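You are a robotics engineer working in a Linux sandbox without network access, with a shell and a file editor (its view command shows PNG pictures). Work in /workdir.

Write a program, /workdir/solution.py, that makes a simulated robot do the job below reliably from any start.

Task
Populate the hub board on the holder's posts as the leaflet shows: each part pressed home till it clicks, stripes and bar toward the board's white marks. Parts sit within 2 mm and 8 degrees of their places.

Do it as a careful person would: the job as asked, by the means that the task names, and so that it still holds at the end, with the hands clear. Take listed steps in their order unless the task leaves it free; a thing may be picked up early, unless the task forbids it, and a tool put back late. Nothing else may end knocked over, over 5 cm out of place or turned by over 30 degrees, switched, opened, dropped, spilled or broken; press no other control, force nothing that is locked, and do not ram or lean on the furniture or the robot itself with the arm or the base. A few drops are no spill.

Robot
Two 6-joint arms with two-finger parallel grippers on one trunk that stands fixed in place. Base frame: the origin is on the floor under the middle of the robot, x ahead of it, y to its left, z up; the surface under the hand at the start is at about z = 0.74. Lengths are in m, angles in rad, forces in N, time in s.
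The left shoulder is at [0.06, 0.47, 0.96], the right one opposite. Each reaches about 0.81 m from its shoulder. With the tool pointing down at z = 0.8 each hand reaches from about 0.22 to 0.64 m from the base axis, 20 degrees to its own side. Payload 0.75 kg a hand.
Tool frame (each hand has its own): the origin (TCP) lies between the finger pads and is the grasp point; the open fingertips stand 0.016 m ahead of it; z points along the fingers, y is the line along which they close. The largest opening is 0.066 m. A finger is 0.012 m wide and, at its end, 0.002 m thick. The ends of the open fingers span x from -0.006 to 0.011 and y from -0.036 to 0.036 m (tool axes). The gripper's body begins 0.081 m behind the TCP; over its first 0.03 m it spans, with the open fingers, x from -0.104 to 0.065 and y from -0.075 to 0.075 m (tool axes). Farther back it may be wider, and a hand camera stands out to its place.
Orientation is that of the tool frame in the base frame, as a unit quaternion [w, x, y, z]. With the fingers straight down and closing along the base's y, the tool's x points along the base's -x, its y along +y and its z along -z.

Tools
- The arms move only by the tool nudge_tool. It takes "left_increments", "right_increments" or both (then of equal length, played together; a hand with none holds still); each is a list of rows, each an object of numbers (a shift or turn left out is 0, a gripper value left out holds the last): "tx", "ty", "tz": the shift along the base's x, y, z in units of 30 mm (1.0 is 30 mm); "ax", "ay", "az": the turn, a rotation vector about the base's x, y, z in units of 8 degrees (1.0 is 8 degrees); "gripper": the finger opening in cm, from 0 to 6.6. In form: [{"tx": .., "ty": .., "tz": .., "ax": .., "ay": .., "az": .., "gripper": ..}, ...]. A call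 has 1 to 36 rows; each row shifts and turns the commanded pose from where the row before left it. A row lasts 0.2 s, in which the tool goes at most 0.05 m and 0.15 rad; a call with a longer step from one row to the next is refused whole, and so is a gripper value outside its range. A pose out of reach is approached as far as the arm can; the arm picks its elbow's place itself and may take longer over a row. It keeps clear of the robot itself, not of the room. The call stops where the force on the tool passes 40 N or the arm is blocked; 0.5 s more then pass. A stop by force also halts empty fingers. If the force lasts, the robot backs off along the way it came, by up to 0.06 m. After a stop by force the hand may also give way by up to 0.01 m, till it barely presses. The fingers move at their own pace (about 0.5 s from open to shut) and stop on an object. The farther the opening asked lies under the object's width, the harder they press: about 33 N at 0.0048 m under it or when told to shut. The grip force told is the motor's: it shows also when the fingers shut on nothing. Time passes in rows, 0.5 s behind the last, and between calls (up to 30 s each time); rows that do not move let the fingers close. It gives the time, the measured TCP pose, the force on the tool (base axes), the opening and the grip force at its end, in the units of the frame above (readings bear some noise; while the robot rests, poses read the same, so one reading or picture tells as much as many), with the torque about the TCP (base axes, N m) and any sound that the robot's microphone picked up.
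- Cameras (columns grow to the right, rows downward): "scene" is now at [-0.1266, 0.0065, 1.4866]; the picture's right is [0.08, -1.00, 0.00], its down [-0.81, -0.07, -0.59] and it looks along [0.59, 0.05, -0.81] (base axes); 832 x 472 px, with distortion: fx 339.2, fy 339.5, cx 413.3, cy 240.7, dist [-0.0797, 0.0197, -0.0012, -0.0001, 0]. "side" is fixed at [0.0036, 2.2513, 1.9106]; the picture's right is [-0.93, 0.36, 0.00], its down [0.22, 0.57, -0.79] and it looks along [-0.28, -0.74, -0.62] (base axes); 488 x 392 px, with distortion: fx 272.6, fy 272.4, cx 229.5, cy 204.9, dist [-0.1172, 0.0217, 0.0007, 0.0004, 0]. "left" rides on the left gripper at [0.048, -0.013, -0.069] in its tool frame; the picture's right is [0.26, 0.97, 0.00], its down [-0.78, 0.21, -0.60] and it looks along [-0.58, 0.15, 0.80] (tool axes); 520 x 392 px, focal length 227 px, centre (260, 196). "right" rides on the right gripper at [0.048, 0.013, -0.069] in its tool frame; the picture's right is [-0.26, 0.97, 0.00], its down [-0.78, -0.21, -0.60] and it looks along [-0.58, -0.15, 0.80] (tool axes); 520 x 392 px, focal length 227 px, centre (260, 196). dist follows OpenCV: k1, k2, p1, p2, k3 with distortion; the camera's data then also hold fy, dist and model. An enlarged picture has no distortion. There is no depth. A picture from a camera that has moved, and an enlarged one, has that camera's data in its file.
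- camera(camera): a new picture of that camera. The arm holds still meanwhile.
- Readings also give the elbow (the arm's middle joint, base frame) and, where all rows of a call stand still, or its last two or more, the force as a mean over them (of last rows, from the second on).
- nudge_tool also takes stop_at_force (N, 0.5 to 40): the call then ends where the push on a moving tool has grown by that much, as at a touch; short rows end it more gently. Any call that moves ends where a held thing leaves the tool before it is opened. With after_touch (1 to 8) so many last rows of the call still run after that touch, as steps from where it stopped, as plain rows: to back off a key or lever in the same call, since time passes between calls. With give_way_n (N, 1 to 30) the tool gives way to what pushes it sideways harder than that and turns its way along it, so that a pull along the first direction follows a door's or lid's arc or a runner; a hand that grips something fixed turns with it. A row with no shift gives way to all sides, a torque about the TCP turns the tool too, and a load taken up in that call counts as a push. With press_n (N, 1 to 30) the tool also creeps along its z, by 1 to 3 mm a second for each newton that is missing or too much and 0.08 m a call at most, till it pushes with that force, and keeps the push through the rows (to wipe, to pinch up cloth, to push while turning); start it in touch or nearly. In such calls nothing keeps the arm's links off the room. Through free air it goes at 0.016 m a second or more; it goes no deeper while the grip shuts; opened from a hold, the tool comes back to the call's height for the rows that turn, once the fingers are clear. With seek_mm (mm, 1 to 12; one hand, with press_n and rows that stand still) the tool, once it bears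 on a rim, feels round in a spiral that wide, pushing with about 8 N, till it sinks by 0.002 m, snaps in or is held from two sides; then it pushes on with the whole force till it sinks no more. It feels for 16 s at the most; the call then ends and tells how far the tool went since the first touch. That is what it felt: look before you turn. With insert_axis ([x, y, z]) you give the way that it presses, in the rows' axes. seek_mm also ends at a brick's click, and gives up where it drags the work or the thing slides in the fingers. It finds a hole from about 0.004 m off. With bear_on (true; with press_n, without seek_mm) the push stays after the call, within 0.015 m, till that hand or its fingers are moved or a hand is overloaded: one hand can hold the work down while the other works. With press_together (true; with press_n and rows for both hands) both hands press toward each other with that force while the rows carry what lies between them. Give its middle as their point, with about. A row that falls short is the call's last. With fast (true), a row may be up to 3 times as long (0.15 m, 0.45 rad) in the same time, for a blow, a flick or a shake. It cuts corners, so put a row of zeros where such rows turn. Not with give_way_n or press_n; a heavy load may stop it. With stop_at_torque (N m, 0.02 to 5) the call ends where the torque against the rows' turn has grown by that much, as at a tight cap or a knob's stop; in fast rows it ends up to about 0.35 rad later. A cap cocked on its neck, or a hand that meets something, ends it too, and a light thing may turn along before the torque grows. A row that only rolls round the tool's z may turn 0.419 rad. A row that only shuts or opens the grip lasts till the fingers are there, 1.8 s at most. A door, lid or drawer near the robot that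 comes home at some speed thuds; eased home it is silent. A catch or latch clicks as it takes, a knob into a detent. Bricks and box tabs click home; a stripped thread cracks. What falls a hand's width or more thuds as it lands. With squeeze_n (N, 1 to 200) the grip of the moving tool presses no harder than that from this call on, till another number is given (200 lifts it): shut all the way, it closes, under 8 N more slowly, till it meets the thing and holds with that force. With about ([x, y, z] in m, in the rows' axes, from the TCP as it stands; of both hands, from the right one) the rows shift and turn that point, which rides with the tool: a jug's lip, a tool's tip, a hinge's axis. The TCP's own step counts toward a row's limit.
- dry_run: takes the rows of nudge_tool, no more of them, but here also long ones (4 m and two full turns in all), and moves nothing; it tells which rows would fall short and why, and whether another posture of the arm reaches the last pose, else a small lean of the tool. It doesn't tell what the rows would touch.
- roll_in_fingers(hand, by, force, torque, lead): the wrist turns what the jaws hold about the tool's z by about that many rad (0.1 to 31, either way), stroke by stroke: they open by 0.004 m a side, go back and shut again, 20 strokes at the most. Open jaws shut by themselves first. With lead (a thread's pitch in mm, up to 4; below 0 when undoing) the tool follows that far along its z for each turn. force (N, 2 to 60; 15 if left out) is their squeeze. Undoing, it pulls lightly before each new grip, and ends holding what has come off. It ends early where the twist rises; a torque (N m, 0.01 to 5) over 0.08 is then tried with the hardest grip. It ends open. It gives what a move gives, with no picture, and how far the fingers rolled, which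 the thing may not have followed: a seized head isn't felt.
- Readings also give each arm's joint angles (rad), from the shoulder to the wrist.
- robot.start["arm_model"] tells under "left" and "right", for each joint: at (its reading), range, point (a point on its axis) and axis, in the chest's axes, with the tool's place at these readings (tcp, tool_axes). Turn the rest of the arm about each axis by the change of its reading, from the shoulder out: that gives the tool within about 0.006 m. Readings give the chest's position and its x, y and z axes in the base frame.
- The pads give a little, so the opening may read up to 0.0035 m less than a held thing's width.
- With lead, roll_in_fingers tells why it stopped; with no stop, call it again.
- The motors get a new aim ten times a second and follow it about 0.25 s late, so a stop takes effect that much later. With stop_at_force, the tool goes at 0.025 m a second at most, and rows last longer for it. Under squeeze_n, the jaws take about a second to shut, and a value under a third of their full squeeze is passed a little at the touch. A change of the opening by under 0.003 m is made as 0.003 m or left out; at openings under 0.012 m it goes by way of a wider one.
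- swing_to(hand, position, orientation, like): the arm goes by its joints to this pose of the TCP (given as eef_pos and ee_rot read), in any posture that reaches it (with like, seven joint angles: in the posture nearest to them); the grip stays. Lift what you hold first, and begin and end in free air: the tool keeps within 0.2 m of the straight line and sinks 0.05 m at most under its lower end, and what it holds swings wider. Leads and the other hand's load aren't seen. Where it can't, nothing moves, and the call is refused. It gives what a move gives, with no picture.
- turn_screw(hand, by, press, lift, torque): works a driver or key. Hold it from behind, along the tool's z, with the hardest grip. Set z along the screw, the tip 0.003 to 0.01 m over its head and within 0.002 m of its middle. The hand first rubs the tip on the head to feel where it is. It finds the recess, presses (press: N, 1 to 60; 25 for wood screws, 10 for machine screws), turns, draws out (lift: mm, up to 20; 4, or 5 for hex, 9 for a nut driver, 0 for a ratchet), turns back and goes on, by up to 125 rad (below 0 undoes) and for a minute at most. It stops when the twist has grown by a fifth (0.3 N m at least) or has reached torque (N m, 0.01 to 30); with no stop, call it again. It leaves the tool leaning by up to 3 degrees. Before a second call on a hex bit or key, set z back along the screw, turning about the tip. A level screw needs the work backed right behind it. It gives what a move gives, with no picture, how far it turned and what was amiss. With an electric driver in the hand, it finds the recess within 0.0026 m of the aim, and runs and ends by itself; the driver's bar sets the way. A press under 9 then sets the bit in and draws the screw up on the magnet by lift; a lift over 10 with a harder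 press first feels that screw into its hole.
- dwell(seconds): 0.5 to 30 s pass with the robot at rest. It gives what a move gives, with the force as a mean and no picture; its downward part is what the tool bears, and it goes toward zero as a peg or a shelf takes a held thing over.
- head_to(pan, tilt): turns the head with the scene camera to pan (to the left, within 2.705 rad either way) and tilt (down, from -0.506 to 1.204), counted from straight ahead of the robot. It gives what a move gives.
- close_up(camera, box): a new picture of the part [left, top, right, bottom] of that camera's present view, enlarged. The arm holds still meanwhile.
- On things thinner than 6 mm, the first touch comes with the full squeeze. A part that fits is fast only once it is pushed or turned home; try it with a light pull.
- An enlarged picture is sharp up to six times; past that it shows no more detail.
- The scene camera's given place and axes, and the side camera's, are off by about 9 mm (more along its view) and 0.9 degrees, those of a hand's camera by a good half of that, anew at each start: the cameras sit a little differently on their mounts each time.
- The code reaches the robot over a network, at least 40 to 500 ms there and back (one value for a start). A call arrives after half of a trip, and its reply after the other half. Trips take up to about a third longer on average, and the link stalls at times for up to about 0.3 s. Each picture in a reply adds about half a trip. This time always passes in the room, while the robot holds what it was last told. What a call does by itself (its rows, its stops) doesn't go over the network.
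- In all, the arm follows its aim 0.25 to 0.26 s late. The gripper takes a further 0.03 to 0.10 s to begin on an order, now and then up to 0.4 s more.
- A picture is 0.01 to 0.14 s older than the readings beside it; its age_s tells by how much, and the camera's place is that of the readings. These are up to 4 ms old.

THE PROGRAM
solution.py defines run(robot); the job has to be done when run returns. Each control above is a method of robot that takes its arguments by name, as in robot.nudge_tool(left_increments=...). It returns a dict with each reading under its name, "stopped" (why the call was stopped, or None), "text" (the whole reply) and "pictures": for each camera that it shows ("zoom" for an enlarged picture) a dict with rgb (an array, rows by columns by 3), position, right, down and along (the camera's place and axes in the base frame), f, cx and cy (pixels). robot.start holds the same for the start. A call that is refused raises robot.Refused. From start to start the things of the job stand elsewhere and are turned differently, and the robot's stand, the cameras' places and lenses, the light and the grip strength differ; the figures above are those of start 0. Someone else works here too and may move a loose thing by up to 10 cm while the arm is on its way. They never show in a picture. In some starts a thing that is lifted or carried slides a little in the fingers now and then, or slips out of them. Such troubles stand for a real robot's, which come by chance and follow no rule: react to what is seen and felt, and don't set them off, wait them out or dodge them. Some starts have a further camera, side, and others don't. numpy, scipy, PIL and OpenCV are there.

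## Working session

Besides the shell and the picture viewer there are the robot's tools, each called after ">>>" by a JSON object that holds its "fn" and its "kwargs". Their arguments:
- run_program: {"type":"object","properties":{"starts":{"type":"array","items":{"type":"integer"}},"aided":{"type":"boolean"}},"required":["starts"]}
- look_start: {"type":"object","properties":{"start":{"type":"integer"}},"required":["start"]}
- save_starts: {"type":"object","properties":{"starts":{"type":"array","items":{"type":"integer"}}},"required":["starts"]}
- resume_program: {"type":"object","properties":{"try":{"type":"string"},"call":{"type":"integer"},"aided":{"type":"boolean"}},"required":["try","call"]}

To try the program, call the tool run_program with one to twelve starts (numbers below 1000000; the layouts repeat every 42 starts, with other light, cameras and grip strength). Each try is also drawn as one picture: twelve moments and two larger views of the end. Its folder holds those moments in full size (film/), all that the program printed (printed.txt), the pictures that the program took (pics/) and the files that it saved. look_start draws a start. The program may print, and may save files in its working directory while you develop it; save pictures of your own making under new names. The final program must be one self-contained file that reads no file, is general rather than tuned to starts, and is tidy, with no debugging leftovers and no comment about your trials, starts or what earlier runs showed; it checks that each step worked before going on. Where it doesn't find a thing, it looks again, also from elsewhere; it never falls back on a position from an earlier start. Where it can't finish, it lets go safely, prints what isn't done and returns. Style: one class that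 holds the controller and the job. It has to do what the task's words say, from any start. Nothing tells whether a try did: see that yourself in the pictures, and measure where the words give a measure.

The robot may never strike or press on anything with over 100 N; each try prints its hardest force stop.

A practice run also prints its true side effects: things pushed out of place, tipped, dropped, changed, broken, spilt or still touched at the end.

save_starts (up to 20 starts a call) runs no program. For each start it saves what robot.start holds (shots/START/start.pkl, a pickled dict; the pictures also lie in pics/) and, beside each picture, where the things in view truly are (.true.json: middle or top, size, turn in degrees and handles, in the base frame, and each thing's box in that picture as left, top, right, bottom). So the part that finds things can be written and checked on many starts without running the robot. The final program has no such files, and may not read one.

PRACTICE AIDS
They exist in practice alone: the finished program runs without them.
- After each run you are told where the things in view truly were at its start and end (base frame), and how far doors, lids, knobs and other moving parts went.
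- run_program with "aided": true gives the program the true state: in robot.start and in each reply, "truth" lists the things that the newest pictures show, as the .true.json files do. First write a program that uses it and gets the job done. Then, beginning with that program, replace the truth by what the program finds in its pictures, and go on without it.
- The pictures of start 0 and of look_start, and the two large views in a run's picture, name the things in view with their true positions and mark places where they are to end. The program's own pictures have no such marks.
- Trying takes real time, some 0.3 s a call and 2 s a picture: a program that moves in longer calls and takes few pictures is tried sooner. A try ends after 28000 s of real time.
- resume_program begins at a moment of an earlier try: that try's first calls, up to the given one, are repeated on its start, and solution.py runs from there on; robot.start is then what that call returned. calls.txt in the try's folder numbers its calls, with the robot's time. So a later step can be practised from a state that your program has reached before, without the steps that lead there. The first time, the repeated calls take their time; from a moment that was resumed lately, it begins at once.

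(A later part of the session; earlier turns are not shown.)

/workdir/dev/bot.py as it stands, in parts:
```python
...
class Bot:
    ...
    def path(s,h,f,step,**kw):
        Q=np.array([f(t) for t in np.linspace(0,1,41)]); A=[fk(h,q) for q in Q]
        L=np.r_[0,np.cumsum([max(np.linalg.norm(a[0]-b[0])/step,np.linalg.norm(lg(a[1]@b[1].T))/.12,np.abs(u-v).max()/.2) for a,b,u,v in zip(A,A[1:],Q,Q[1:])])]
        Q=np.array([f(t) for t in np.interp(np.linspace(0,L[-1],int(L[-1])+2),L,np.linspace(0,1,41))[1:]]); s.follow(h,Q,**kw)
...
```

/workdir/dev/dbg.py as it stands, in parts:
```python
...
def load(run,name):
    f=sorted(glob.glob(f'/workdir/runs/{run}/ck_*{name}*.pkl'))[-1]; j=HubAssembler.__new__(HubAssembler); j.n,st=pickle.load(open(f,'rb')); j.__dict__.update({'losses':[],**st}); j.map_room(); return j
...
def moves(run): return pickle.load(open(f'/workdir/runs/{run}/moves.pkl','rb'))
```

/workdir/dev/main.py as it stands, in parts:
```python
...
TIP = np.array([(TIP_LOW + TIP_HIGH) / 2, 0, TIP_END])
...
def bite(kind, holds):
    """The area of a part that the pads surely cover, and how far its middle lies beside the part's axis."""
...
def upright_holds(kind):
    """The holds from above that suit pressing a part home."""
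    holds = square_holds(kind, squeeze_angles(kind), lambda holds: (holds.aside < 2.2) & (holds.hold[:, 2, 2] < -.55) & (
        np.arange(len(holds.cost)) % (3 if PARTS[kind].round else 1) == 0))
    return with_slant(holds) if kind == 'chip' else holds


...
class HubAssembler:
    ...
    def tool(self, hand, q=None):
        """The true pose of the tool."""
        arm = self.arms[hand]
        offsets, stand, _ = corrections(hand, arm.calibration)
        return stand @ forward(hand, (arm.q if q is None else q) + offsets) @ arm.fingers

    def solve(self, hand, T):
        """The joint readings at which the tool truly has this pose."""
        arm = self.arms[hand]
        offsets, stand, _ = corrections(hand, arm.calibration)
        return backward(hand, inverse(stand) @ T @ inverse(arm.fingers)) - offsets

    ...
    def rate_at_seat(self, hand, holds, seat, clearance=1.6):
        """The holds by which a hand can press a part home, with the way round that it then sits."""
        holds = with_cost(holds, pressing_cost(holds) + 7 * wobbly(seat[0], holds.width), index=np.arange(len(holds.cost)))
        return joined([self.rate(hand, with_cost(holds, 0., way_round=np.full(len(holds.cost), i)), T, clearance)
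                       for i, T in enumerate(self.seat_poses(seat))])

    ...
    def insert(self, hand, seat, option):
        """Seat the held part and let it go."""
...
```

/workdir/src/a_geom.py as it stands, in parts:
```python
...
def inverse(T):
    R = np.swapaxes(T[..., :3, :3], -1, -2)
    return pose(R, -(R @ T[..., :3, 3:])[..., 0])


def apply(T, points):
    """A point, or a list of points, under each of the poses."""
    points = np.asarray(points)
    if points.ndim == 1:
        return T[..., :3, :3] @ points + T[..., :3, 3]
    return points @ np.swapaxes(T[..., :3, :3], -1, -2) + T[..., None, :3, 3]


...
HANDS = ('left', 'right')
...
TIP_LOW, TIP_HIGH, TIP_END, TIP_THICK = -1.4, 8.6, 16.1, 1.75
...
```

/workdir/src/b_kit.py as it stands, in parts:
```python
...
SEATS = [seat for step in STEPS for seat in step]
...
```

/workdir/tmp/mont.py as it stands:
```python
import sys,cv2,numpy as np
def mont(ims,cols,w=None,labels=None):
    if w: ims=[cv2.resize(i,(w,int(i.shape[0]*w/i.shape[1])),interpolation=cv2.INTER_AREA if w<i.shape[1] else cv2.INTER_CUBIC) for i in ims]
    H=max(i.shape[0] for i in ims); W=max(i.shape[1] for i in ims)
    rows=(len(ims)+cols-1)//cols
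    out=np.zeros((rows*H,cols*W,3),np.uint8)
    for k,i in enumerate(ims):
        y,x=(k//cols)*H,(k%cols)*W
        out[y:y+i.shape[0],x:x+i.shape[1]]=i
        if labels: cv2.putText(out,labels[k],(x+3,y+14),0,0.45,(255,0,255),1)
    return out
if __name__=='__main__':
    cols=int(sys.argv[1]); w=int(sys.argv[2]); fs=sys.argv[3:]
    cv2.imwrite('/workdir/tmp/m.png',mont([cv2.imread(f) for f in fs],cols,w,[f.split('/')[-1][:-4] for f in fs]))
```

```bash
cd /workdir && cat dev/wrap.py solution.py tmp/tr.sh tmp/L.sh tmp/w1.py tmp/ed.py; ls runs | tail -20
```

```text
"""dev wrapper: logs calls/pictures, checkpoints"""
import sys,os,traceback; sys.path.insert(0,'/workdir/dev')
from dbg import *
import main
class Counted:
    def __init__(s,robot,n=0): s._r=robot; s.n=n; s.start=robot.start; s.Refused=robot.Refused; s.last=robot.start
    def __getattr__(s,k):
        f=getattr(s._r,k)
        def g(**kw):
            r=f(**kw); s.n+=1; s.last=r; return r
        return g
def fmt(T): return '%s h%.0f'%(np.round(T[:3,3],1),np.degrees(heading(T)))
class Dev(HubAssembler):
    def __init__(s,robot,ck=None):
        s.moves=[]; s.t0=time.time(); s.L=open('log.txt','w',buffering=1); s.depth=0; s.fits=[]; s.keep=True
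        if ck:
            n,st=pickle.load(open(ck,'rb')); s.robot=Counted(robot,n); s.__dict__.update({'losses':[],**st}); s.map_room()
        else: super().__init__(Counted(robot))
        for name in('refine',):
            f=getattr(main,name); f=getattr(f,'orig',f)
            def g(model,T,views,*a,f=f,**k):
                r=f(model,T,views,*a,**k); s.fits.append((model,r[0],views)); s.fits=s.fits[-20:]; return r
            g.orig=f; setattr(main,name,g)
    def log(s,*a): print('%d t%.0f'%(s.robot.n,s.reply['t']),*a,file=s.L)
    def picture(s,camera,point=None,span=None):
        p=super().picture(camera,point,span); p.hand=camera; p.n=s.robot.n; p.point=point; p.truth=s.robot.last.get('truth')
        if camera in HANDS: p.tool=s.tool(camera); p.gap=s.arms[camera].gap; p.tools={h:(s.tool(h),s.arms[h].gap,copy.deepcopy(s.arms[h].part)) for h in HANDS}
        if s.keep: pickle.dump(p,open('p%04d.pkl'%p.n,'wb'))
        return p
    def send(s,hand,aims=(),gap=None,rest=0):
        a=s.arms[hand]; q0=a.q.copy(); aim0=a.aim.copy()
        try: super().send(hand,aims,gap,rest)
        finally:
            s.moves.append(dict(n=s.robot.n,t=s.reply['t'],h=hand,q0=q0,aim0=aim0,aims=np.array(aims),q=a.q.copy(),F=a.force,gap=a.gap,tool=s.tool(hand),bias=a.bias))
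            for l in s.reply['text'].split('\n'):
                if not l.startswith(('t:','left_','right_','chest','head','left joints allow','right joints allow','stops so far')): s.log('TEXT',l[:300])
    def settle(s,hand,T,way,tol,*a):
        n=len(s.moves)
        try: return super().settle(hand,T,way,tol,*a)
        finally: s.log('  settle',hand[0],tol,' '.join('%.1f,%.1f,%.1f'%tuple(apply(m['tool'],TIP)-apply(T,TIP)) for m in s.moves[n:]))
    def shot(s,tag,fit=None):
        model,f,views=fit or s.fits[-1]
        cv2.imwrite('f%04d_%s.jpg'%(s.robot.n,tag),np.hstack([np.vstack([v.image[...,::-1],overlay(v,[(model,f.pose)])]) for v in views]))
    def examine(s,point,kinds):
        s.fits=[]; r,b=super().examine(point,kinds)
        best=sorted(s.fits,key=lambda f:-f[1].score/len(f[2]))
        name={id(part_model(k)):k for k in PARTS}
        s.log('examine',point.round(),r and '%s %s %s beside %.2f'%(r.kind,middle_of(r.kind,r.pose).round(1),r.pose[2,:3].round(2),b.strength),' '.join('%s:%.0f/%.2f'%(name[id(m)],f.score/len(v),f.share) for m,f,v in best[:3]))
        if best: s.shot('ex',best[0])
        s.fits=[]
        return r,b
    def sight_board(s,b): r=super().sight_board(b); s.log('board',r is not None and (fmt(r),r[2,:2].round(3))); return r
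    def sight_holder(s): r=super().sight_holder(); s.log('holder',fmt(r),s.fits[-1][1].share); s.shot('holder'); return r
    def fit_fingers(s,h): super().fit_fingers(h); F=s.arms[h].fingers; s.log('fingers',h,apply(F,TIP)-TIP,twist(F),[round(f[1].share,2) for f in s.fits[-2:]]); s.shot('fing')
    def fit_hold(s,hand,views,*a):
        p=s.arms[hand].part; h0=p.hold.copy(); n=len(s.fits); r=super().fit_hold(hand,views,*a); f=s.fits[-1][1]
        s.log('  hold'+'B'*len(a),hand[0],p.kind,r,'views',len(views),'share %.2f len %.0f'%(f.share,f.length),'d',middle_of(p.kind,p.hold)-middle_of(p.kind,h0),'rot',twist(p.hold@inverse(h0)),'mid',middle_of(p.kind,p.hold),'gap %.1f'%s.arms[hand].gap,'bite',np.ravel(bite(p.kind,p.hold[None])))
        cv2.imwrite('f%04d_hold.jpg'%s.robot.n,np.hstack([np.vstack([v.image[...,::-1],overlay(v,[(part_model(p.kind),s.tool(hand)@p.hold if r else f.pose),(finger_model(s.arms[hand].gap),s.tool(hand))]+[(board_model(s.filled),s.plates['board'])]*(v.doubt==.08))]) for v in views])); return r
    def pick_up(s,plan):
        k=plan.pick; s.log('PICK',plan.hand,plan.part.kind,middle_of(plan.part.kind,plan.part.pose).round(),'cost %.1f own %.1f'%(plan.cost,k.cost),'rough'*plan.rough,'tilt %.0f'%np.degrees(np.arccos(-k.tool[2,2])),'hz %.2f'%k.hold[2,2],'w',k.width,k.travel,'bite',np.ravel(bite(plan.part.kind,k.hold[None])))
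        super().pick_up(plan)
    def close_on(s,hand,T,width,*a):
        if s.fits: s.log('  last fit %.2f'%s.fits[-1][1].share); s.shot('close')
        try: super().close_on(hand,T,width,*a)
        finally: s.log('  closed gap %.1f for %.1f'%(s.arms[hand].gap,width),'err',apply(inverse(T)@s.tool(hand),TIP)-TIP,twist(inverse(T)@s.tool(hand)))
    def put_down(s,hand): s.log('PUT',hand); super().put_down(hand)
    def hand_over(s,g,m): s.log('HANDOVER from',g,'cost %.1f offer %.1f'%(m.cost,m.offer.cost),'at',s.tool(g,m.q)[:3,3].round(),'w',m.offer.width); super().hand_over(g,m)
    def insert(s,hand,seat,o):
        s.log('INSERT',hand,seat,'cost %.1f tilt %.0f q3 %.2f'%(o.cost,np.degrees(np.arccos(-o.tool[2,2])),s.solve(hand,o.tool)[2]),'travel',o.travel); super().insert(hand,seat,o); s.log('  inserted',seat in s.filled,len(s.filled))
    def measure_at_seat(s,hand,seat):
        b=s.plates['board']; s.fits=[]
        try: return super().measure_at_seat(hand,seat)
        finally:
            D=inverse(b)@s.plates['board']; O=min((inverse(T)@s.tool(hand)@s.arms[hand].part.hold for T in s.seat_poses(seat)),key=lambda D:norm(twist(D)))
            s.log('  board d',D[:3,3],twist(D)*1e3,'share',s.fits and round(s.fits[0][1].share,2),'| tips',apply(O,-pin_length(seat[0])*EZ),'rot',twist(O))
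    def feel_in(s,hand,home,w):
        n=len(s.moves); p=s.arms[hand].part
        try: super().feel_in(hand,home,w)
        finally: s.log('  feel',' '.join('%.1f,%.1f,%.1f/%.0f/%.0fN'%(*(apply(m['tool']@p.hold,-pin_length(p.kind)*EZ)-home[:3,3]),1e3*twist(inverse(home)@m['tool']@p.hold)[2],m['F'][2]) for m in s.moves[n:]))
    def press(s,hand,point,way):
        n=len(s.moves); a=apply(s.tool(hand),point)
        try: super().press(hand,point,way)
        finally: s.log('  press way %.1f'%way,' '.join('%.1f,%.1f,%.1f/%.0fN'%(*(apply(m['tool'],point)-a),m['F'][2]) for m in s.moves[n:]))
    def persist(s,tries,step,*a):
        def f(*a):
            try: return step(*a)
            except (RuntimeError,s.robot.Refused) as e: s.log('TROUBLE',e); raise
            finally:
                if s.robot.n!=getattr(s,'lastck',-1): s.lastck=s.robot.n; s.checkpoint(step.__name__)
        super().persist(tries,f,*a)
    def assemble(s,first=0):
        try: super().assemble()
        except Exception: s.log(traceback.format_exc()); s.checkpoint('err'); print('CRASH')
        s.log('END',len(s.filled))
    def attempt(s,n,step,*a):
        try: s.persist(n,step,*a); return True
        except RuntimeError as e: s.log('GIVE UP',step.__name__,a,e)
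        except Exception: s.log(traceback.format_exc()); s.checkpoint('err'); print('CRASH')
    def explore(s,first=0,limit=4600,seats=None,tries=16):
        import shutil; shutil.copy('/workdir/dev/main.py','main_used.txt')
        for n,step,*a in ((4,s.calibrate),(4,s.survey,set(PARTS),.17),(12,s.bring_near),(14,s.mount_board),(4,s.survey,set(PARTS),.12),(12,s.bring_near))[first:]:
            s.log('STAGE',step.__name__,dict(s.missing()))
            if not s.attempt(n,step,*a) and step!=s.bring_near: return
        for seat in s.open_seats()[:seats]:
            if s.reply['t']>limit: break
            s.log('STAGE',seat,dict(s.missing()))
            if not s.attempt(tries,s.advance,seat): s.attempt(4,s.stand_clear)
        s.attempt(4,s.stand_clear); s.log('END',len(s.filled)); print('filled',len(s.filled))
    def state(s): return {k:v for k,v in s.__dict__.items() if k not in('robot','L','moves','t0','fits','depth','keep','reliefs','ground')}
    def checkpoint(s,name):
        pickle.dump((s.robot.n,s.state()),open('ck_%04d_%s.pkl'%(s.robot.n,name),'wb')); pickle.dump(s.moves,open('moves.pkl','wb'))
        s.log('CK real %.0f'%(time.time()-s.t0))
import copy
import sys; sys.path.insert(0,'/workdir/dev')
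from wrap import *
def run(robot):
    Dev(robot).explore()
#!/bin/sh
# per-seat durations and troubles
for r in "$@"; do echo "== $r"; awk '/ STAGE /{t=substr($2,2); if(name!="") printf "%s:%d%s ", name, t-t0, s; t0=t; name=$4 $5 $6; gsub(/[^a-z_0-9,-]/,"",name); sub(/,[-0-9]*,$/,"",name); sub(/,[-0-9]*$/,"",name); name=substr(name,1,5) (($4~/^\(/)?$5:""); s=""} / PUT /{s=s "p"} / HANDOVER /{s=s "h"} / TROUBLE /{s=s "!"} /GIVE UP/{s=s "X"} / END /{t=substr($2,2); printf "%s:%d%s\n", name, t-t0, s}' runs/$r/log.txt; done
#!/bin/sh
awk -v a=$2 -v b=$3 '$1>=a && $1<=b' /workdir/runs/$1/log.txt | grep -v "CK real" | sed 's/\[ */[/g; s/  */ /g' | cut -c1-${4:-200}
import sys; sys.path.insert(0,'/workdir/dev')
from dbg import *
run,a,b=sys.argv[1],int(sys.argv[2]),int(sys.argv[3]); last={}
for p in pics(run,a,b):
    for t in (p.truth['things'] if isinstance(p.truth,dict) else p.truth or []):
        if any(k in t['name'] for k in sys.argv[4:]):
            k=(tuple(int(round(1e3*x)) for x in t['centre']),t.get('yaw'),t.get('tilt')); o=last.get(t['name'])
            if o is None or norm(np.subtract(k[0],o[0]))>2.5 or abs(k[1]-o[1])>1.5 or k[2]!=o[2]: print(p.n,t['name'][:5],*k,end=' | '); last[t['name']]=k
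print()
def sub(p,a,b,n=1):
    p='/workdir/src/'+[f for f in __import__('os').listdir('/workdir/src') if f.startswith(p)][0] if len(p)==1 else p
    s=open(p).read(); assert a in s,(p,a[:60]); open(p,'w').write(s.replace(a,b,n))
def between(p,a,b,new):
    p='/workdir/src/'+[f for f in __import__('os').listdir('/workdir/src') if f.startswith(p)][0] if len(p)==1 else p
    s=open(p).read(); i=s.index(a); k=s.index(b,i) if b else len(s); open(p,'w').write(s[:i]+new+s[k:])
039_start0
039_start2
039_start31
039_start7
040_start0
040_start10
040_start11
040_start2
040_start24
040_start31
040_start33
040_start7
041_start0
041_start10
041_start11
041_start2
041_start24
041_start31
041_start33
041_start7
```

```bash
cd /workdir && cat src/d_plan.py && sed -n 1,258p src/b_kit.py | head -150
```

```text
# ---------------------------------------------------------------- room for the hands
# A relief is a map of the height of whatever stands on the table, one cell to the mm.

RELIEF_CORNER, RELIEF_SIZE = np.array([100, -560]), (800, 1120)
FINGER_ROOM = ((3., 0, 5.), (4., 1, 2.), (6., 2, .5), (9., 3, 0.))      # travel of the fingers, margin, cost
TIP_CLEARANCE = .85


def footprint(T, size):
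    return apply(T, np.array([(-1, -1, 0), (1, -1, 0), (1, 1, 0), (-1, 1, 0)]) * np.r_[size[:2], 0] / 2)


def raise_relief(relief, points, height):
    cells = cv2.convexHull(np.round((points[:, :2] - RELIEF_CORNER)[:, ::-1]).astype(np.int32))
    x, y, w, h = cv2.boundingRect(np.clip(cells, 0, np.array(RELIEF_SIZE[::-1], np.int32) - 1))
    patch = cv2.fillConvexPoly(np.zeros((h, w), np.float32), cells - np.int32([x, y]), float(height))
    np.maximum(relief[y:y + h, x:x + w], patch, out=relief[y:y + h, x:x + w])


def widened(relief, radius):
    return cv2.dilate(relief, cv2.getStructuringElement(cv2.MORPH_ELLIPSE, (2 * radius + 1,) * 2))


def height_at(relief, points):
    x, y = (np.clip((points[..., i] - RELIEF_CORNER[i] + .5).astype(int), 0, RELIEF_SIZE[i] - 1) for i in (0, 1))
    return relief[x, y]


def headroom(relief, T, points):
    """How far points that ride with each of the poses stay above the relief."""
    points = apply(T.astype(np.float32), points.astype(np.float32))
    return (points[..., 2] - height_at(relief, points)).min(-1)


# ---------------------------------------------------------------- holds
# A hold is a part's pose in the tool's frame. A set of holds has, for each, the width between the fingers and a cost.

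def hold_set(holds, width, cost):
    return Record(hold=holds, width=np.broadcast_to(width, len(holds)), cost=np.broadcast_to(cost, len(holds)))


def subset(holds, index):
    return Record(**{name: values[index] for name, values in vars(holds).items()})


def joined(sets):
    return Record(**{name: np.concatenate([vars(one)[name] for one in sets]) for name in vars(sets[0])})


def with_cost(holds, cost, **fields):
    """Those holds whose cost stays finite with this added."""
    holds = Record(**{**vars(holds), **fields, 'cost': holds.cost + cost})
    return subset(holds, holds.cost < np.inf)


def with_slant(holds):
    """The holds, also slanted to either side by as much as the fingers toe in; that adds some reach."""
    return joined([with_cost(holds, 12 * abs(angle), hold=about(spin(EX, angle), TIP) @ holds.hold)
                   for angle in (0, -FLARE_INNER, FLARE_INNER)])


def width_in(kind, holds):
    """The width of a part between the fingers."""
    return np.round(2 * np.ptp(apply(holds, hull_points(kind))[..., 1], axis=-1)) / 2


def bite(kind, holds):
    """The area of a part that the pads surely cover, and how far its middle lies beside the part's axis."""
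    part, steps = PARTS[kind], np.linspace(-.43, .43, 7)
    core = np.array(part.size) * ((0, 0, 1) if part.round else {'chip': (1, 1, .5), 'crystal': (.8, .6, 1)}.get(kind, 1))
    points = np.unique(np.stack(grid(steps, steps, np.linspace(-.95, -.05, 10)), -1) * core, axis=0) + part.size[2] * EZ
    x, _, z = np.moveaxis(apply(holds.astype(np.float32), points.astype(np.float32)), -1, 0)
    back = TIP_END - z
    inside = np.min([back, x - TIP_LOW + FLARE_LOW * back, TIP_HIGH + FLARE_HIGH * back - x], 0)
    weight = np.clip((inside - 1) / 2 if part.round else (inside - .3) / 1.2, 0, 1)
    across = np.cross(holds[:, 1, :3], EZ)
    area = weight.mean(1) * core[2] * np.maximum(np.abs(across) @ core, 4)
    return area, np.abs((weight @ points * across).sum(1)) / (weight.sum(1) + 1e-6)


def bite_cost(kind, holds):
    area = bite(kind, holds)[0]
    return np.where(area > 4, 20 / (area + 1e-6), np.inf)


@lru_cache(None)
def hold_family(kind, quarter):
    """The holds that squeeze a part along its x axis (quarter 0) or along its y axis (quarter 1)."""
    size = PARTS[kind].size
    low = CHIP_SPACER if kind == 'chip' else 0
    pitch, across, depth = grid(np.radians(np.arange(-180, 180, 10)), np.arange(-7.5, 8, 1.5), np.linspace(-.6, 1.2, 13))
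    extent = np.maximum(np.abs(np.sin(pitch)) * size[1 - quarter] + np.abs(np.cos(pitch)) * (size[2] - low), 4.5) / 2
    holds = inverse(frame(-EZ, EY, (size[2] + low) / 2 * EZ) @ spin(EZ, -quarter * np.pi / 2) @ spin(EY, pitch)
                    @ shift(np.outer(across, EX) + np.outer(depth * extent, EZ) - TIP))
    return with_cost(hold_set(holds, size[quarter], 0.), bite_cost(kind, holds), aside=bite(kind, holds)[1])


def one_hold(kind, hold):
    area, aside = bite(kind, hold[None])
    return with_cost(hold_set(hold[None], width_in(kind, hold), 0.), 20 / (area + 2), aside=aside)


def square_holds(kind, angles, keep=lambda holds: slice(None)):
    """The holds that squeeze a part along directions at these angles from its x axis."""
    sets = []
    for angle in angles:
        quarter = 0 if PARTS[kind].round else round(angle / (np.pi / 2)) % 2
        family = hold_family(kind, quarter)
        family = subset(family, keep(family))
        family.hold = family.hold @ spin(EZ, quarter * np.pi / 2 - angle)
        sets.append(family)
    return joined(sets)


def squeeze_angles(kind, count=24):
    count = count if PARTS[kind].round else 4
    return np.arange(count) * 2 * np.pi / count


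def pressing_cost(holds):
    """What it costs that a part is held at a slant, or beside its axis, when it is pressed home."""
    slant = np.arccos(np.clip(-holds.hold[:, 2, 2], -1, 1))
    return np.where(slant < 1.2, (holds.aside / 2.2) ** 2 + 25 * np.maximum(slant - .7, 0) ** 2, np.inf)


def wobbly(kind, width):
    """Whether a part is held by rounded ends, between which a hard grip makes it roll over."""
    return (kind == 'crystal') & (width > 7)


@lru_cache(None)
def upright_holds(kind):
    """The holds from above that suit pressing a part home."""
    holds = square_holds(kind, squeeze_angles(kind), lambda holds: (holds.aside < 2.2) & (holds.hold[:, 2, 2] < -.55) & (
        np.arange(len(holds.cost)) % (3 if PARTS[kind].round else 1) == 0))
    return with_slant(holds) if kind == 'chip' else holds


def picking_holds(kind, T):
    """The square holds by which a part at this pose can be taken from above."""
    angles = squeeze_angles(kind, 12)
    if PARTS[kind].round and abs(T[2, 2]) < .95:
        angles = np.arctan2(T[2, 1], T[2, 0]) + np.array([-1, 1]) * np.pi / 2
    holds = square_holds(kind, angles)
    tools = T @ inverse(holds.hold)
    holds = with_cost(holds, np.where((tools[:, 2, 2] < -.45) & (np.abs(tools[:, 2, 1]) < .6), 4 * tools[:, 2, 1] ** 2, np.inf))
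    return with_slant(holds) if kind == 'chip' else holds


def level_tools(headings, pitches):
    """Orientations of the tool with the fingers side by side, leaning by each pitch toward each heading."""
    angle, pitch = grid(headings, pitches)
    return spin(EZ, angle) @ frame(-EZ, -EX) @ spin(EY, pitch)


def board_holds():
    """The holds across the board's two headers."""
    tools = level_tools((0, np.pi), np.radians(np.arange(-65, 66, 5)))
    places = np.r_[CHIP_SEAT, 2.6] + np.outer(np.abs(tools[:, 2, 0]) * (TIP_HIGH - TIP_LOW) / 2, EZ)
    return with_slant(hold_set(inverse(shift(places) @ tools @ shift(-TIP)), 2 * HEADER_OFFSET + HEADER_SIZE[1], 0.))


def crossing_cost(hold, width, others):
    """What it costs one hand to take a part by each of the other holds while the second has this hold of it."""
    T = hold @ inverse(others.hold)
    balls = BALLS[2:, :3], BALLS[2:, 3]
    room = np.where(T[:, 2, 2] < .2, gap_between(balls, (apply(T, balls[0]), balls[1])) - 5, -1)
    for other_width in np.unique(others.width):
        live = np.flatnonzero((others.width == other_width) & (room > 0))
        for D, a, b in ((T[live], width, other_width), (inverse(T[live]), other_width, width)):
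            skin = apply(D.astype(np.float32), finger_skin(b - 1, 7.).astype(np.float32))
            room[live] = np.minimum(room[live], distance_to(finger_solids(a - 1, 7.), skin).min(-1))
    return np.where(room > .9, 3 * np.maximum(1 - room / 3.5, 0) ** 2, np.inf)


def hold_guesses(kind, gap):
    """Holds, centred between the fingertips, that agree with the opening that the fingers came to."""
    pitch, angle = grid(np.radians(np.arange(0, 360, 6)), squeeze_angles(kind, 18))
    holds = shift(TIP) @ inverse(spin(EZ, angle) @ frame(-EZ, EY, PARTS[kind].size[2] / 2 * EZ) @ spin(EY, pitch))
    misfit = np.abs(width_in(kind, holds) - 1 - gap)
    return holds[misfit < misfit.min() + 1.5]


# ---------------------------------------------------------------- the kit

TABLE, MAT_TOP, FOAM_TOP, HOLDER_TOP, BOARD_ON_RISERS, BOARD_ON_POSTS = 740., 750., 757.8, 753., 765.6, 768.4
SAFE_HEIGHT = 800.          # the hand's outline stays above this while it swings
MAT_SIZE, FOAM_SIZE, HOLDER_SIZE, BOARD_SIZE = (440, 300), (112, 116), (150, 140), (120, 110)
BOARD_START, HOLDER_PLACE = (-150, 75), (0, 30)
RISER_SIZE, RISER_PLACES = (12, 84), ((-178, 75), (-122, 75))
FOAM_PLACE = {'left foam': (-150, -72), 'right foam': (150, -40)}
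FOAM_SEATS = {'left foam': 'fuse usb fuse host fuse small_cap usb small_cap fuse',
              'right foam': 'fuse coil usb jack chip small_cap small_cap usb fuse'}
POSTS = np.array([(u, v, 0.) for u in (-55, 55) for v in (-50, 50)])
HEADER_SIZE, HEADER_OFFSET, CHIP_SEAT = (21.4, 3., 8.5), 7.62, (0, 40)


def pair(x):
    return [(-x, 0), (x, 0)]


# size: the body; pins and fine: places of the long and the short pins; hole: radii of a long pin and its hole;
# outline: what the board prints round the seat; turns: how many ways round the part may sit.
PARTS = {name: Record(**{'round': False, 'fine': [], 'turns': 1, 'colour': None, **data}) for name, data in dict(
    chip=dict(size=(22, 19, 4.1), pins=[(2.54 * (i - 3.5), s * HEADER_OFFSET) for i in range(8) for s in (-1, 1)],
              hole=(.34, .5), outline=(23.8, 20.8), colour='green'),
    crystal=dict(size=(10.3, 4, 13), pins=pair(2.44), hole=(.37, .65), outline=(12.6, 5.9), turns=2),
    fuse=dict(size=(8.4, 4, 8.55), pins=pair(2.54), hole=(.38, .65), outline=(9.9, 5.8), turns=2, colour='red'),
    small_cap=dict(size=(7.8, 7.8, 12.25), pins=pair(1.75), hole=(.35, .65), outline=(5.7,), round=True, colour='blue'),
    coil=dict(size=(12, 12, 14), pins=pair(3.75), hole=(.42, .65), outline=(6.75,), round=True, turns=2,
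              colour='copper'),
    large_cap=dict(size=(12.2, 12.2, 20.3), pins=pair(2.5), hole=(.4, .65), outline=(7.95,), round=True,
                   colour='black'),
    jack=dict(size=(9.6, 10, 14.1), pins=pair(3.2) + [(0, 3.2)], hole=(.57, .9), outline=(11.5, 11.4),
              colour='black'),
    host=dict(size=(12, 10.8, 15.55), pins=pair(5.4), fine=list(product((-1.25, 1.25), (1.2, 3.4))),
              hole=(.58, .9), outline=(13.4, 12.3)),
    usb=dict(size=(14.25, 6.2, 14.5), pins=pair(6.5), fine=[(x, 2) for x in (-3.5, -1, 1, 3.5)],
             hole=(.55, .9), outline=(15.4, 7.3)),
).items()}
PIN_LENGTH, FINE_LENGTH, CHIP_PIN_LENGTH, CHIP_SPACER = 4.35, 3.5, 5.5, 2.5

COLUMNS = (-42, -14, 14, 42)
STEPS = [[('chip', *CHIP_SEAT), ('crystal', 0, 16)],
         [('fuse', u, -23) for u in COLUMNS],
         [('small_cap', u, -4) for u in COLUMNS],
         [('coil', 30, 17), ('large_cap', -30, 17)],
         [('jack', 37, 41), ('host', -37, 41)],
         [('usb', u, -42) for u in COLUMNS]]
SEATS = [seat for step in STEPS for seat in step]


def pin_length(kind):
    return CHIP_PIN_LENGTH if kind == 'chip' else PIN_LENGTH


def seat_pose(seat):
    """Where a part sits when it is home, in the board's frame."""
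    kind, u, v = seat
    return shift([u, v, HEADER_SIZE[2] if kind == 'chip' else 0])


def hole_pattern(seats):
    return np.array([(u + x, v + y, 0) for kind, u, v in seats for x, y in PARTS[kind].pins + PARTS[kind].fine])


HOLES = {name: hole_pattern([(kind, 40 * (i % 3 - 1), 42 * (1 - i // 3)) for i, kind in enumerate(kinds.split())])
         for name, kinds in FOAM_SEATS.items()}
HOLES['board on risers'] = HOLES['board'] = hole_pattern(SEATS[1:])

# ---------------------------------------------------------------- edge models
# An edge element is a row: place (3), tangent (3), radius if it is the limb of a rounded shape, weight.


def line(a, b, weight=1., limb=0., step=1.2):
    a, b = np.array(a, float), np.array(b, float)
    n = max(1, round(norm(b - a) / step))
    along = (np.arange(n) + .5) / n
    return np.c_[a + along[:, None] * (b - a), np.tile([*unit(b - a), limb, weight * norm(b - a) / n], (n, 1))]


def limbs(a, b, radius, weight=1.):
    return np.vstack([line(a, b, weight, side * radius, 1.) for side in (-1, 1)])


def ring(radius, centre, weight=1., arc=(0, 2 * np.pi), step=1.2):
    length = radius * (arc[1] - arc[0])
    n = max(round(length / step), round(1.3 * (arc[1] - arc[0])))
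    angle = arc[0] + (np.arange(n) + .5) * (arc[1] - arc[0]) / n
    return np.c_[centre + radius * direction(angle), direction(angle + np.pi / 2),
                 np.tile([0, weight * length / n], (n, 1))]


def rectangle(size, centre, weight=1., step=1.4):
    corners = [centre + np.array([i * size[0], j * size[1], 0]) / 2 for i, j in ((-1, -1), (1, -1), (1, 1), (-1, 1))]
    return np.vstack([line(corners[i - 1], corners[i], weight, step=step) for i in range(4)])


def box(size, foot=ORIGIN, weight=1., bevel=0.):
    corners = np.stack(grid((-1, 1), (-1, 1), (-1, 1)), -1) * (np.array(size) / 2 - bevel) + foot + size[2] / 2 * EZ
    ends = [(corners[i], corners[i | bit]) for i in range(8) for bit in (1, 2, 4) if not i & bit]
    return np.vstack([limbs(a, b, bevel, weight) if bevel else line(a, b, weight, step=1.4) for a, b in ends])


def pin_edges(places, radius, length, weight):
    edges = np.vstack([limbs((x, y, .4 - length), (x, y, -.3), radius, weight) for x, y in places])
    edges[:, 6] *= np.clip((edges[:, 2] + length) / 2.2 + .25, 0, 1)
    return edges


def block(size, foot=ORIGIN):
    """An upright box as a solid: x, y, bottom, top, half width, half depth (0 for a cylinder)."""
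    return foot[0], foot[1], foot[2], foot[2] + size[2], size[0] / 2, size[1] / 2


def edge_model(edges, solids=(), middle=ORIGIN, paint=(), stripe=()):
    """Edges that the solids can hide; those of a stripe, printed round the z axis, also fade toward the limb."""
    return Record(edges=np.vstack([*edges, *stripe]).astype(np.float32), plain=sum(map(len, edges)), solids=solids,
                  middle=np.array(middle, float), paint=paint)


def sleeve(radius, angles, heights):
    """Points on a cylinder, each with its normal."""
    angle, z = grid(angles, heights)
    return np.c_[radius * direction(angle) + np.outer(z, EZ), direction(angle)]


def faces(size, foot=ORIGIN):
    """Points on a box, each with its normal."""
    a, b = grid((-.6, 0, .6), (-.6, 0, .6))
    return np.vstack([np.c_[(side * n + np.outer(a, np.roll(n, 1)) + np.outer(b, np.roll(n, 2)) + EZ) * size / 2 + foot,
                            np.tile(side * n, (len(a), 1))] for n in np.eye(3) for side in (-1, 1)])


@lru_cache(None)
def part_model(kind):
    """Edges, solids and patches of colour (colour, weight, points with normals) of a part."""
    part = PARTS[kind]
    (width, depth, height), radius = part.size, part.size[0] / 2
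    edges = [pin_edges(part.pins, part.hole[0], pin_length(kind), {'chip': .4, 'coil': 2.5}.get(kind, 1.5))]
    solids, paint, stripe, circle = [block(part.size)], [], [], np.arange(12) * np.pi / 6
    if part.fine:
        edges += [pin_edges(part.fine, .31, FINE_LENGTH, 1.5), rectangle(part.size, (height - 8.8) * EZ, .3)]
    if kind == 'chip':
        card, feet = (width, depth, height - CHIP_SPACER), [s * HEADER_OFFSET * EY for s in (-1, 1)]
        blocks = [(card, CHIP_SPACER * EZ), ((9.9, 3.9, 1.6), np.array([.9, 0, height]))]
        blocks += [((20.3, 2.54, CHIP_SPACER), foot) for foot in feet]
        edges += [box(*piece, weight) for piece, weight in zip(blocks, (1, .4, .6, .6))]
        edges += [rectangle((3.2, 11.2), np.array([-9, 0, height]))]
        solids = [block(*piece) for piece in blocks]
        bar = np.array([(-9, y, height, 0, 0, 1) for y in np.linspace(-4, 4, 9)])
```

```bash
cd /workdir && tmp/L.sh 041_start24 190 260 260; cat dev/dbg.py
```

```text
191 t470 board ('[519.2 1.9 781.3] h-85', array([0. , 0.01]))
193 t475 settle l 1.5 1.3,-0.2,0.9 0.4,-0.1,-0.8
194 t475 board ('[518.5 4.2 779.9] h-90', array([0., 0.]))
197 t482 settle l 0.8 -0.4,-0.2,0.5 0.9,0.4,-0.4 -0.1,0.6,0.2
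202 t492 board ('[518.1 5. 769.1] h-89', array([0., -0.]))
203 t492 holder [518.4 4.5 753. ] h-89 0.9196468992607971
203 t492 STAGE survey {'coil': 1}
211 t509 examine [396. -54. 754.] coil [397.6 -55.7 756. ] [-0.56 -0.83 -0. ] beside 0.02 coil:66/0.70 jack:18/0.29 large_cap:14/0.23
211 t509 STAGE bring_near {}
211 t509 STAGE ('chip', 0, 40) {}
211 t509 PICK right chip [374. -156. 755.] cost 10.9 own 0.9 tilt 20 hz -0.94 w 19 9.0 bite [25.7 4.72]
213 t522 last fit 0.77
215 t526 settle r 1.3 0.4,0.4,-0.5
217 t530 settle r 0.9 -1.1,-0.8,-0.5 0.3,-0.2,0.4
218 t532 closed gap 17.7 for 19.0 err [-0.19 -1.22 -0.38] [0. 0. -0.]
220 t534 hold r chip True views 1 share 0.73 len 158 d [-0.85 -0.26 0.18] rot [0.01 0.01 -0.01] mid [-0.17 -0.24 17.09] gap 17.7 bite [22.87 5.35]
220 t534 PUT right
222 t551 settle r 1.5 -0.5,0.3,-0.2
229 t562 examine [410. -109. 763.] chip [409.7 -107.7 762.6] [-0. -0. 1.] beside 0.03 chip:86/0.73
229 t562 PICK right chip [410. -108. 763.] cost 8.5 own 3.8 tilt 40 hz -0.76 w 22 9.0 bite [10.62 1.09]
231 t570 last fit 0.81
233 t573 settle r 1.3 0.5,0.0,0.6
234 t575 settle r 0.9 0.6,-0.5,-0.1
235 t576 TEXT stopped in row 2 (right hand): the force on the tool passed its limit at 40 N (the readings are from after the stop); the commanded pose is now the measured one
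235 t576 closed gap 19.5 for 22.0 err [-0.03 0.68 -0.33] [-0. 0.01 0. ]
235 t576 TROUBLE the right arm fell short: stopped in row 2 (right hand): the force on the tool passed its limit at 40 N (the readings are from after the stop); the commanded pose is now the measured one
244 t594 examine [478. -44. 772.] None host:18/0.39 crystal:10/0.37 usb:7/0.32
249 t622 examine [450. -73. 754.] None chip:41/0.44 large_cap:25/0.34 chip:19/0.34
254 t647 examine [439. -83. 754.] None chip:33/0.41 chip:33/0.41 large_cap:9/0.27
260 t677 examine [468. -35. 772.] None chip:16/0.34 crystal:15/0.41 usb:15/0.41
import sys; sys.path.insert(0,'/workdir/dev'); sys.path.insert(0,'/workdir/tmp')
import pickle,time,cv2,numpy as np
from main import *
from mont import mont
np.set_printoptions(precision=2,suppress=True,linewidth=170)
OLD=dict(scap='small_cap',lcap='large_cap',xtal='crystal')
def oldpic(p,screens=()):
    return Record(rgb=p['rgb'],K=np.array([[p['f'],0,p['cx']-.5],[0,p['f'],p['cy']-.5],[0,0,1]]),camera=pose(np.c_[p['right'],p['down'],p['along']],p['position']),screens=screens)
def overlay(view,items,scale=1,edges=False):
    im=cv2.resize(view.image,None,fx=scale,fy=scale,interpolation=cv2.INTER_CUBIC)[...,::-1].copy()
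    def px(uv): return ((uv+view.half)/view.pitch*scale-.5)
    if edges:
        for p in px(view.points[:-1]): im[int(np.clip(p[1]+.5,0,len(im)-1)),int(np.clip(p[0]+.5,0,len(im)-1))]=(0,255,255)
    for j,(m,T) in enumerate(items):
        uv,n,w,_=(a[0] for a in draw(m,T[None],view))
        for p,nn,ww in zip(px(uv),n,w):
            if ww>0 and np.abs(p).max()<1e4:
                t=np.array([nn[1],-nn[0]])*1.6*scale
                cv2.line(im,tuple(np.round((p-t)*16).astype(int)),tuple(np.round((p+t)*16).astype(int)),[(0,255,0),(255,0,255),(255,255,0)][j%3],1,cv2.LINE_AA,4)
    return im
def show(ims,cols,w=None,labels=None,name='m'): cv2.imwrite('/workdir/tmp/%s.png'%name,mont(ims,cols,w,labels))
import glob
def load(run,name):
    f=sorted(glob.glob(f'/workdir/runs/{run}/ck_*{name}*.pkl'))[-1]; j=HubAssembler.__new__(HubAssembler); j.n,st=pickle.load(open(f,'rb')); j.__dict__.update({'losses':[],**st}); j.map_room(); return j
def pic(run,n): return pickle.load(open(f'/workdir/runs/{run}/p{n:04d}.pkl','rb'))
def pics(run,a,b): return [pickle.load(open(g,'rb')) for g in sorted(glob.glob(f'/workdir/runs/{run}/p[0-9]*.pkl')) if a<=int(g[-8:-4])<=b]
def moves(run): return pickle.load(open(f'/workdir/runs/{run}/moves.pkl','rb'))
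```

```bash
cd /workdir && cat > tmp/x1.py <<'E'
import sys; sys.path.insert(0,'/workdir/dev')
from dbg import *
run=sys.argv[1]
for m in moves(run):
    if int(sys.argv[2])<=m['n']<=int(sys.argv[3]): print(m['n'],round(m['t'],1),m['h'],apply(m['tool'],TIP).round(1),m['tool'][:3,2].round(2),m['tool'][:3,1].round(2),'F',m['F'].round(0),'gap %.1f'%m['gap'],m['q'].round(2))
E
python3 tmp/x1.py 041_start24 230 240; python3 tmp/w1.py 041_start24 200 300 chip controller module; ls runs/041_start24/f02[23]*; cat tmp/v2.py; grep -h "force on the tool" runs/041_start*/log.txt | cut -c1-120
```

```text
230 569.8 right [ 411.2 -102.1  804.7] [-0.54  0.35 -0.76] [ 0.62  0.78 -0.08] F [3. 0. 4.] gap 39.8 [0.57 0.96 1.01 0.52 1.55 1.11]
232 571.5 right [ 406.7 -104.7  785.3] [-0.54  0.36 -0.76] [ 0.63  0.77 -0.08] F [4. 2. 2.] gap 30.7 [0.57 0.98 1.06 0.53 1.5  1.08]
233 573.1 right [ 407.3 -105.6  779.5] [-0.54  0.36 -0.76] [ 0.63  0.77 -0.08] F [-0.  0.  3.] gap 30.7 [0.57 0.99 1.06 0.54 1.49 1.07]
234 574.7 right [ 406.8 -106.9  766.9] [-0.54  0.36 -0.76] [ 0.63  0.77 -0.08] F [-1. -0.  3.] gap 30.7 [0.57 1.01 1.06 0.53 1.47 1.06]
235 575.6 right [ 406.8 -106.   767.2] [-0.54  0.36 -0.76] [ 0.63  0.77 -0.08] F [-4. -3. -1.] gap 19.5 [0.57 1.01 1.06 0.54 1.47 1.06]
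236 577.6 right [ 405.3 -107.   792.9] [-0.55  0.36 -0.76] [ 0.63  0.77 -0.09] F [ 8.  6. -7.] gap 19.5 [0.57 0.96 1.07 0.54 1.51 1.09]
237 579.9 right [ 444.2 -145.1  860.8] [-0.27  0.36 -0.89] [ 0.87  0.49 -0.06] F [14.  8. -3.] gap 65.5 [0.52 0.67 1.29 0.39 1.32 1.42]
239 582.4 right [491.3 -74.3 805.5] [-0.05  0.45 -0.89] [0.71 0.64 0.29] F [2. 1. 3.] gap 65.5 [0.61 0.84 1.15 0.41 1.01 1.12]
202 chip  (375, -162, 756) -54.0 0 | 220 chip  (374, -161, 794) -54.0 1 | 227 chip  (411, -116, 764) 46.0 0 | 238 chip  (447, -86, 757) 65.0 164 | 
runs/041_start24/f0220_hold.jpg
runs/041_start24/f0229_ex.jpg
runs/041_start24/f0231_close.jpg
import sys; sys.path.insert(0,'/workdir/dev')
from dbg import *
run=sys.argv[1]; ims=[]; lab=[]
for n in sys.argv[2:]:
    p=pic(run,int(n)); v=view_of(p,p.point,13); ims.append(cv2.resize(v.image[...,::-1],None,fx=1.4,fy=1.4,interpolation=cv2.INTER_CUBIC)); lab.append(n+p.hand)
show(ims,3,None,lab)
852 t1923 TEXT stopped in row 9 (left hand): the force on the tool passed its limit at 41 N (the readings are from after
852 t1923 TROUBLE the left arm fell short: stopped in row 9 (left hand): the force on the tool passed its limit at 41 N 
235 t576 TEXT stopped in row 2 (right hand): the force on the tool passed its limit at 40 N (the readings are from after
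235 t576 TROUBLE the right arm fell short: stopped in row 2 (right hand): the force on the tool passed its limit at 40 N
2061 t4470 TEXT stopped in row 2 (right hand): the force on the tool passed its limit at 40 N (the readings are from aft
2061 t4470 TROUBLE the right arm fell short: stopped in row 2 (right hand): the force on the tool passed its limit at 40
```

```bash
cd /workdir && python3 - <<'E'
import sys; sys.path.insert(0,'/workdir/dev')
from dbg import *
ims=[cv2.imread('runs/041_start24/'+f) for f in ('f0229_ex.jpg','f0231_close.jpg')]
cv2.imwrite('tmp/m.png',np.hstack(ims))
E
grep -n "^235\|^234\|^233" runs/041_start24/calls.txt | cut -c1-400
```

```text
233:233 573.1 s nudge_tool
234:234 574.7 s nudge_tool
235:235 575.6 s nudge_tool
```

View /workdir/tmp/m.png

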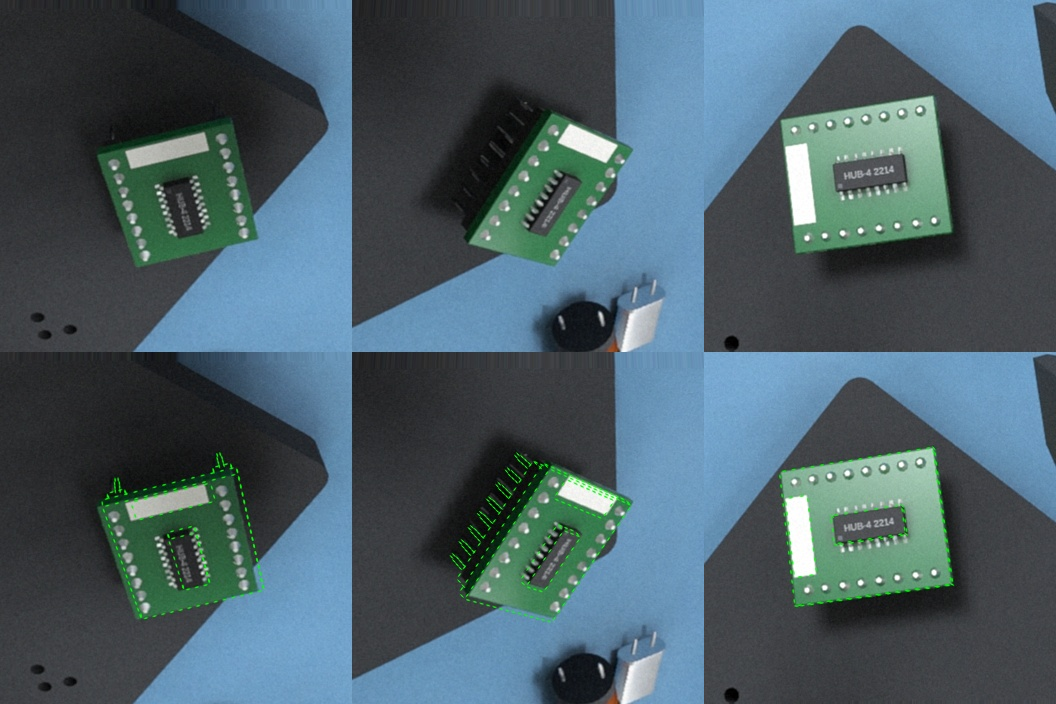

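```bash
cd /workdir && cat > tmp/x2.py <<'E'
import sys; sys.path.insert(0,'/workdir/dev')
from dbg import *
import glob
for run in ('041_start24','041_start10','041_start31','041_start0','041_start7'):
    j=load(run,'mount_board'); j.setbacks=0
    seat=SEATS[0]
    for h in HANDS:
        H=j.rate_at_seat(h,upright_holds('chip'),seat)
        print(run,h,len(H.cost))
        for i in np.argsort(H.cost)[:4]:
            T=H.tool[i]; w=H.width[i]
            low=[apply(inverse(H.hold[i]),np.array([(x,s*w/2,TIP_END) for x in (TIP_LOW,TIP_HIGH)]))[:,2].min() for s in (-1,1)]
            print('   cost %.1f w %d tilt %.0f slant %.2f bite %.1f aside %.1f'%(H.cost[i],w,np.degrees(np.arccos(-T[2,2])),T[2,1],*np.ravel(bite('chip',H.hold[i][None]))),'low',np.round(low,1),'q3 %.2f'%j.solve(h,T)[2])
E
python3 tmp/x2.py; grep -n "TIP\b\|TIP_\|FLARE" src/a_geom.py src/b_kit.py | head -20; grep -h -A12 "INSERT.*chip" runs/041_start24/log.txt | grep -v CK | sed 's/\[ */[/g; s/  */ /g' | cut -c1-200 | head -50
```

```text
041_start24 left 46
   cost 6.7 w 22 tilt 50 slant -0.07 bite 10.2 aside 0.7 low [ 1.  -0.5] q3 0.91
   cost 7.0 w 22 tilt 40 slant 0.08 bite 10.6 aside 1.1 low [-0.4  1.4] q3 0.81
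   cost 7.5 w 22 tilt 50 slant -0.07 bite 14.6 aside 0.2 low [ 0.3 -1.2] q3 0.91
   cost 7.5 w 22 tilt 50 slant -0.07 bite 5.8 aside 1.4 low [1.8 0.3] q3 0.92
041_start24 right 24
   cost 7.5 w 22 tilt 50 slant 0.07 bite 10.2 aside 0.7 low [-0.5  1. ] q3 0.88
   cost 7.8 w 22 tilt 50 slant 0.07 bite 5.8 aside 1.4 low [0.3 1.8] q3 0.89
   cost 8.0 w 22 tilt 40 slant -0.08 bite 10.6 aside 1.1 low [ 1.4 -0.4] q3 0.75
   cost 8.7 w 22 tilt 40 slant 0.08 bite 13.0 aside 1.5 low [-1.4  0.4] q3 0.72
041_start10 left 195
   cost 3.1 w 22 tilt 40 slant 0.00 bite 14.9 aside 0.6 low [-0.3 -0.3] q3 1.01
   cost 3.2 w 22 tilt 40 slant 0.00 bite 19.7 aside 0.3 low [-1.1 -1.1] q3 1.00
   cost 3.3 w 22 tilt 40 slant 0.00 bite 8.8 aside 0.8 low [0.7 0.7] q3 1.00
   cost 3.3 w 22 tilt 40 slant 0.00 bite 9.9 aside 1.1 low [0.5 0.5] q3 1.01
041_start10 right 0
041_start31 left 249
   cost 2.7 w 22 tilt 40 slant 0.00 bite 14.9 aside 0.6 low [-0.3 -0.3] q3 1.23
   cost 2.7 w 22 tilt 30 slant 0.00 bite 13.6 aside 0.5 low [-0.6 -0.6] q3 1.05
   cost 2.9 w 22 tilt 30 slant 0.00 bite 15.8 aside 0.5 low [-0.5 -0.5] q3 1.07
   cost 2.9 w 22 tilt 30 slant 0.00 bite 11.5 aside 0.1 low [0.2 0.2] q3 1.07
041_start31 right 0
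041_start0 left 139
   cost 4.5 w 22 tilt 40 slant 0.00 bite 14.9 aside 0.6 low [-0.3 -0.3] q3 0.84
   cost 4.5 w 22 tilt 40 slant 0.08 bite 15.8 aside 0.7 low [-1.2  0.6] q3 1.01
   cost 4.6 w 22 tilt 50 slant 0.00 bite 13.9 aside 0.1 low [-0.5 -0.5] q3 0.95
   cost 4.7 w 22 tilt 40 slant 0.00 bite 19.7 aside 0.3 low [-1.1 -1.1] q3 0.84
041_start0 right 175
   cost 3.3 w 22 tilt 40 slant 0.00 bite 14.9 aside 0.6 low [-0.3 -0.3] q3 0.97
   cost 3.5 w 22 tilt 40 slant 0.00 bite 19.7 aside 0.3 low [-1.1 -1.1] q3 0.97
   cost 3.6 w 22 tilt 40 slant 0.00 bite 8.8 aside 0.8 low [0.7 0.7] q3 0.96
   cost 3.7 w 22 tilt 40 slant 0.00 bite 15.1 aside 0.8 low [-1.1 -1.1] q3 0.94
041_start7 left 0
041_start7 right 386
   cost 2.5 w 22 tilt 20 slant 0.00 bite 15.4 aside 0.2 low [-0.2 -0.2] q3 1.19
   cost 2.5 w 22 tilt 20 slant 0.00 bite 12.3 aside 1.0 low [0.4 0.4] q3 1.22
   cost 2.6 w 22 tilt 30 slant 0.00 bite 13.6 aside 0.5 low [-0.6 -0.6] q3 1.35
   cost 2.6 w 22 tilt 20 slant 0.00 bite 11.6 aside 0.5 low [0.4 0.4] q3 1.19
src/a_geom.py:198:TIP_LOW, TIP_HIGH, TIP_END, TIP_THICK = -1.4, 8.6, 16.1, 1.75
src/a_geom.py:199:FLARE_LOW, FLARE_HIGH, FLARE_INNER, FLARE_OUTER = .41, .21, .105, .40
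src/a_geom.py:200:TIP = np.array([(TIP_LOW + TIP_HIGH) / 2, 0, TIP_END])
src/a_geom.py:210:    low, high = TIP_LOW - FLARE_LOW * back, TIP_HIGH + FLARE_HIGH * back + .11 * np.maximum(back - 20, 0)
src/a_geom.py:211:    inner, outer = FLARE_INNER * back, TIP_THICK + FLARE_OUTER * back
src/a_geom.py:213:    return np.stack(np.broadcast_arrays(low + across * (high - low), y, TIP_END - back), -1)
src/a_geom.py:220:        normals = unit([(0, 0, 1), (-1, 0, FLARE_LOW), (1, 0, FLARE_HIGH + .04), (0, -side, -FLARE_INNER),
src/a_geom.py:221:                        (0, side, FLARE_OUTER), (0, 0, -1)])
src/a_geom.py:222:        points = [(0, 0, TIP_END), (TIP_LOW, 0, TIP_END), (TIP_HIGH, 0, TIP_END), (0, side * gap / 2, TIP_END),
src/a_geom.py:223:                  (0, side * ((gap + travel) / 2 + TIP_THICK), TIP_END), (0, 0, -72)]
src/a_geom.py:264:OUTLINE = np.vstack([body_skin(999), finger_point(*grid((-1, 1), [66], (0, 1), [1], [0])), [TIP + 22 * EZ]])
src/b_kit.py:215:    return edge_model(edges, middle=TIP)
342 t944 INSERT left ('chip', 0, 40) cost 11.5 tilt 50 q3 0.95 travel 9.0
349 t965 hold l chip True views 2 share 0.68 len 295 d [-0.08 -0.05 -0.41] rot [0.02 -0. 0. ] mid [13.17 -1.3 16.47] gap 15.8 bite [0.87 2.47]
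349 t965 board d [0.06 0.16 0.14] [-2.36 -2.6 -0.87] share 0.71 | tips [1.58 1.01 7.92] rot [0. -0.01 -0.02]
351 t970 settle l 1.1 0.5,0.0,1.0 -0.2,-0.5,0.7
353 t974 feel 1.4,-1.0,0.6/-4/8N -0.9,0.1,-3.9/-4/5N
357 t977 hold l chip True views 2 share 0.53 len 295 d [-0.13 -0.01 0.37] rot [0. -0.01 0. ] mid [13.05 -1.31 16.84] gap 15.8 bite [0.41 2.31]
357 t977 board d [0.09 0.01 -0.15] [0.04 -0.6 0.37] share 0.51 | tips [-0.26 -0.3 -4.01] rot [0.01 0. -0.01]
366 t987 TEXT heard: snap
367 t988 press way 2.5 -0.2,-0.3,-0.1/6N -0.3,-0.2,-0.1/9N -0.3,-0.2,-0.2/12N -0.3,-0.2,-0.2/14N -0.3,-0.1,-0.1/19N -0.3,-0.1,-0.3/20N -0.4,-0.2,-0.3/26N -0.4,-0.2,-0.4/29N -0.3,-0.4,-1.5/30N 0.0,0.0,
369 t992 inserted True 1
369 t992 STAGE ('crystal', 0, 16) {}
```

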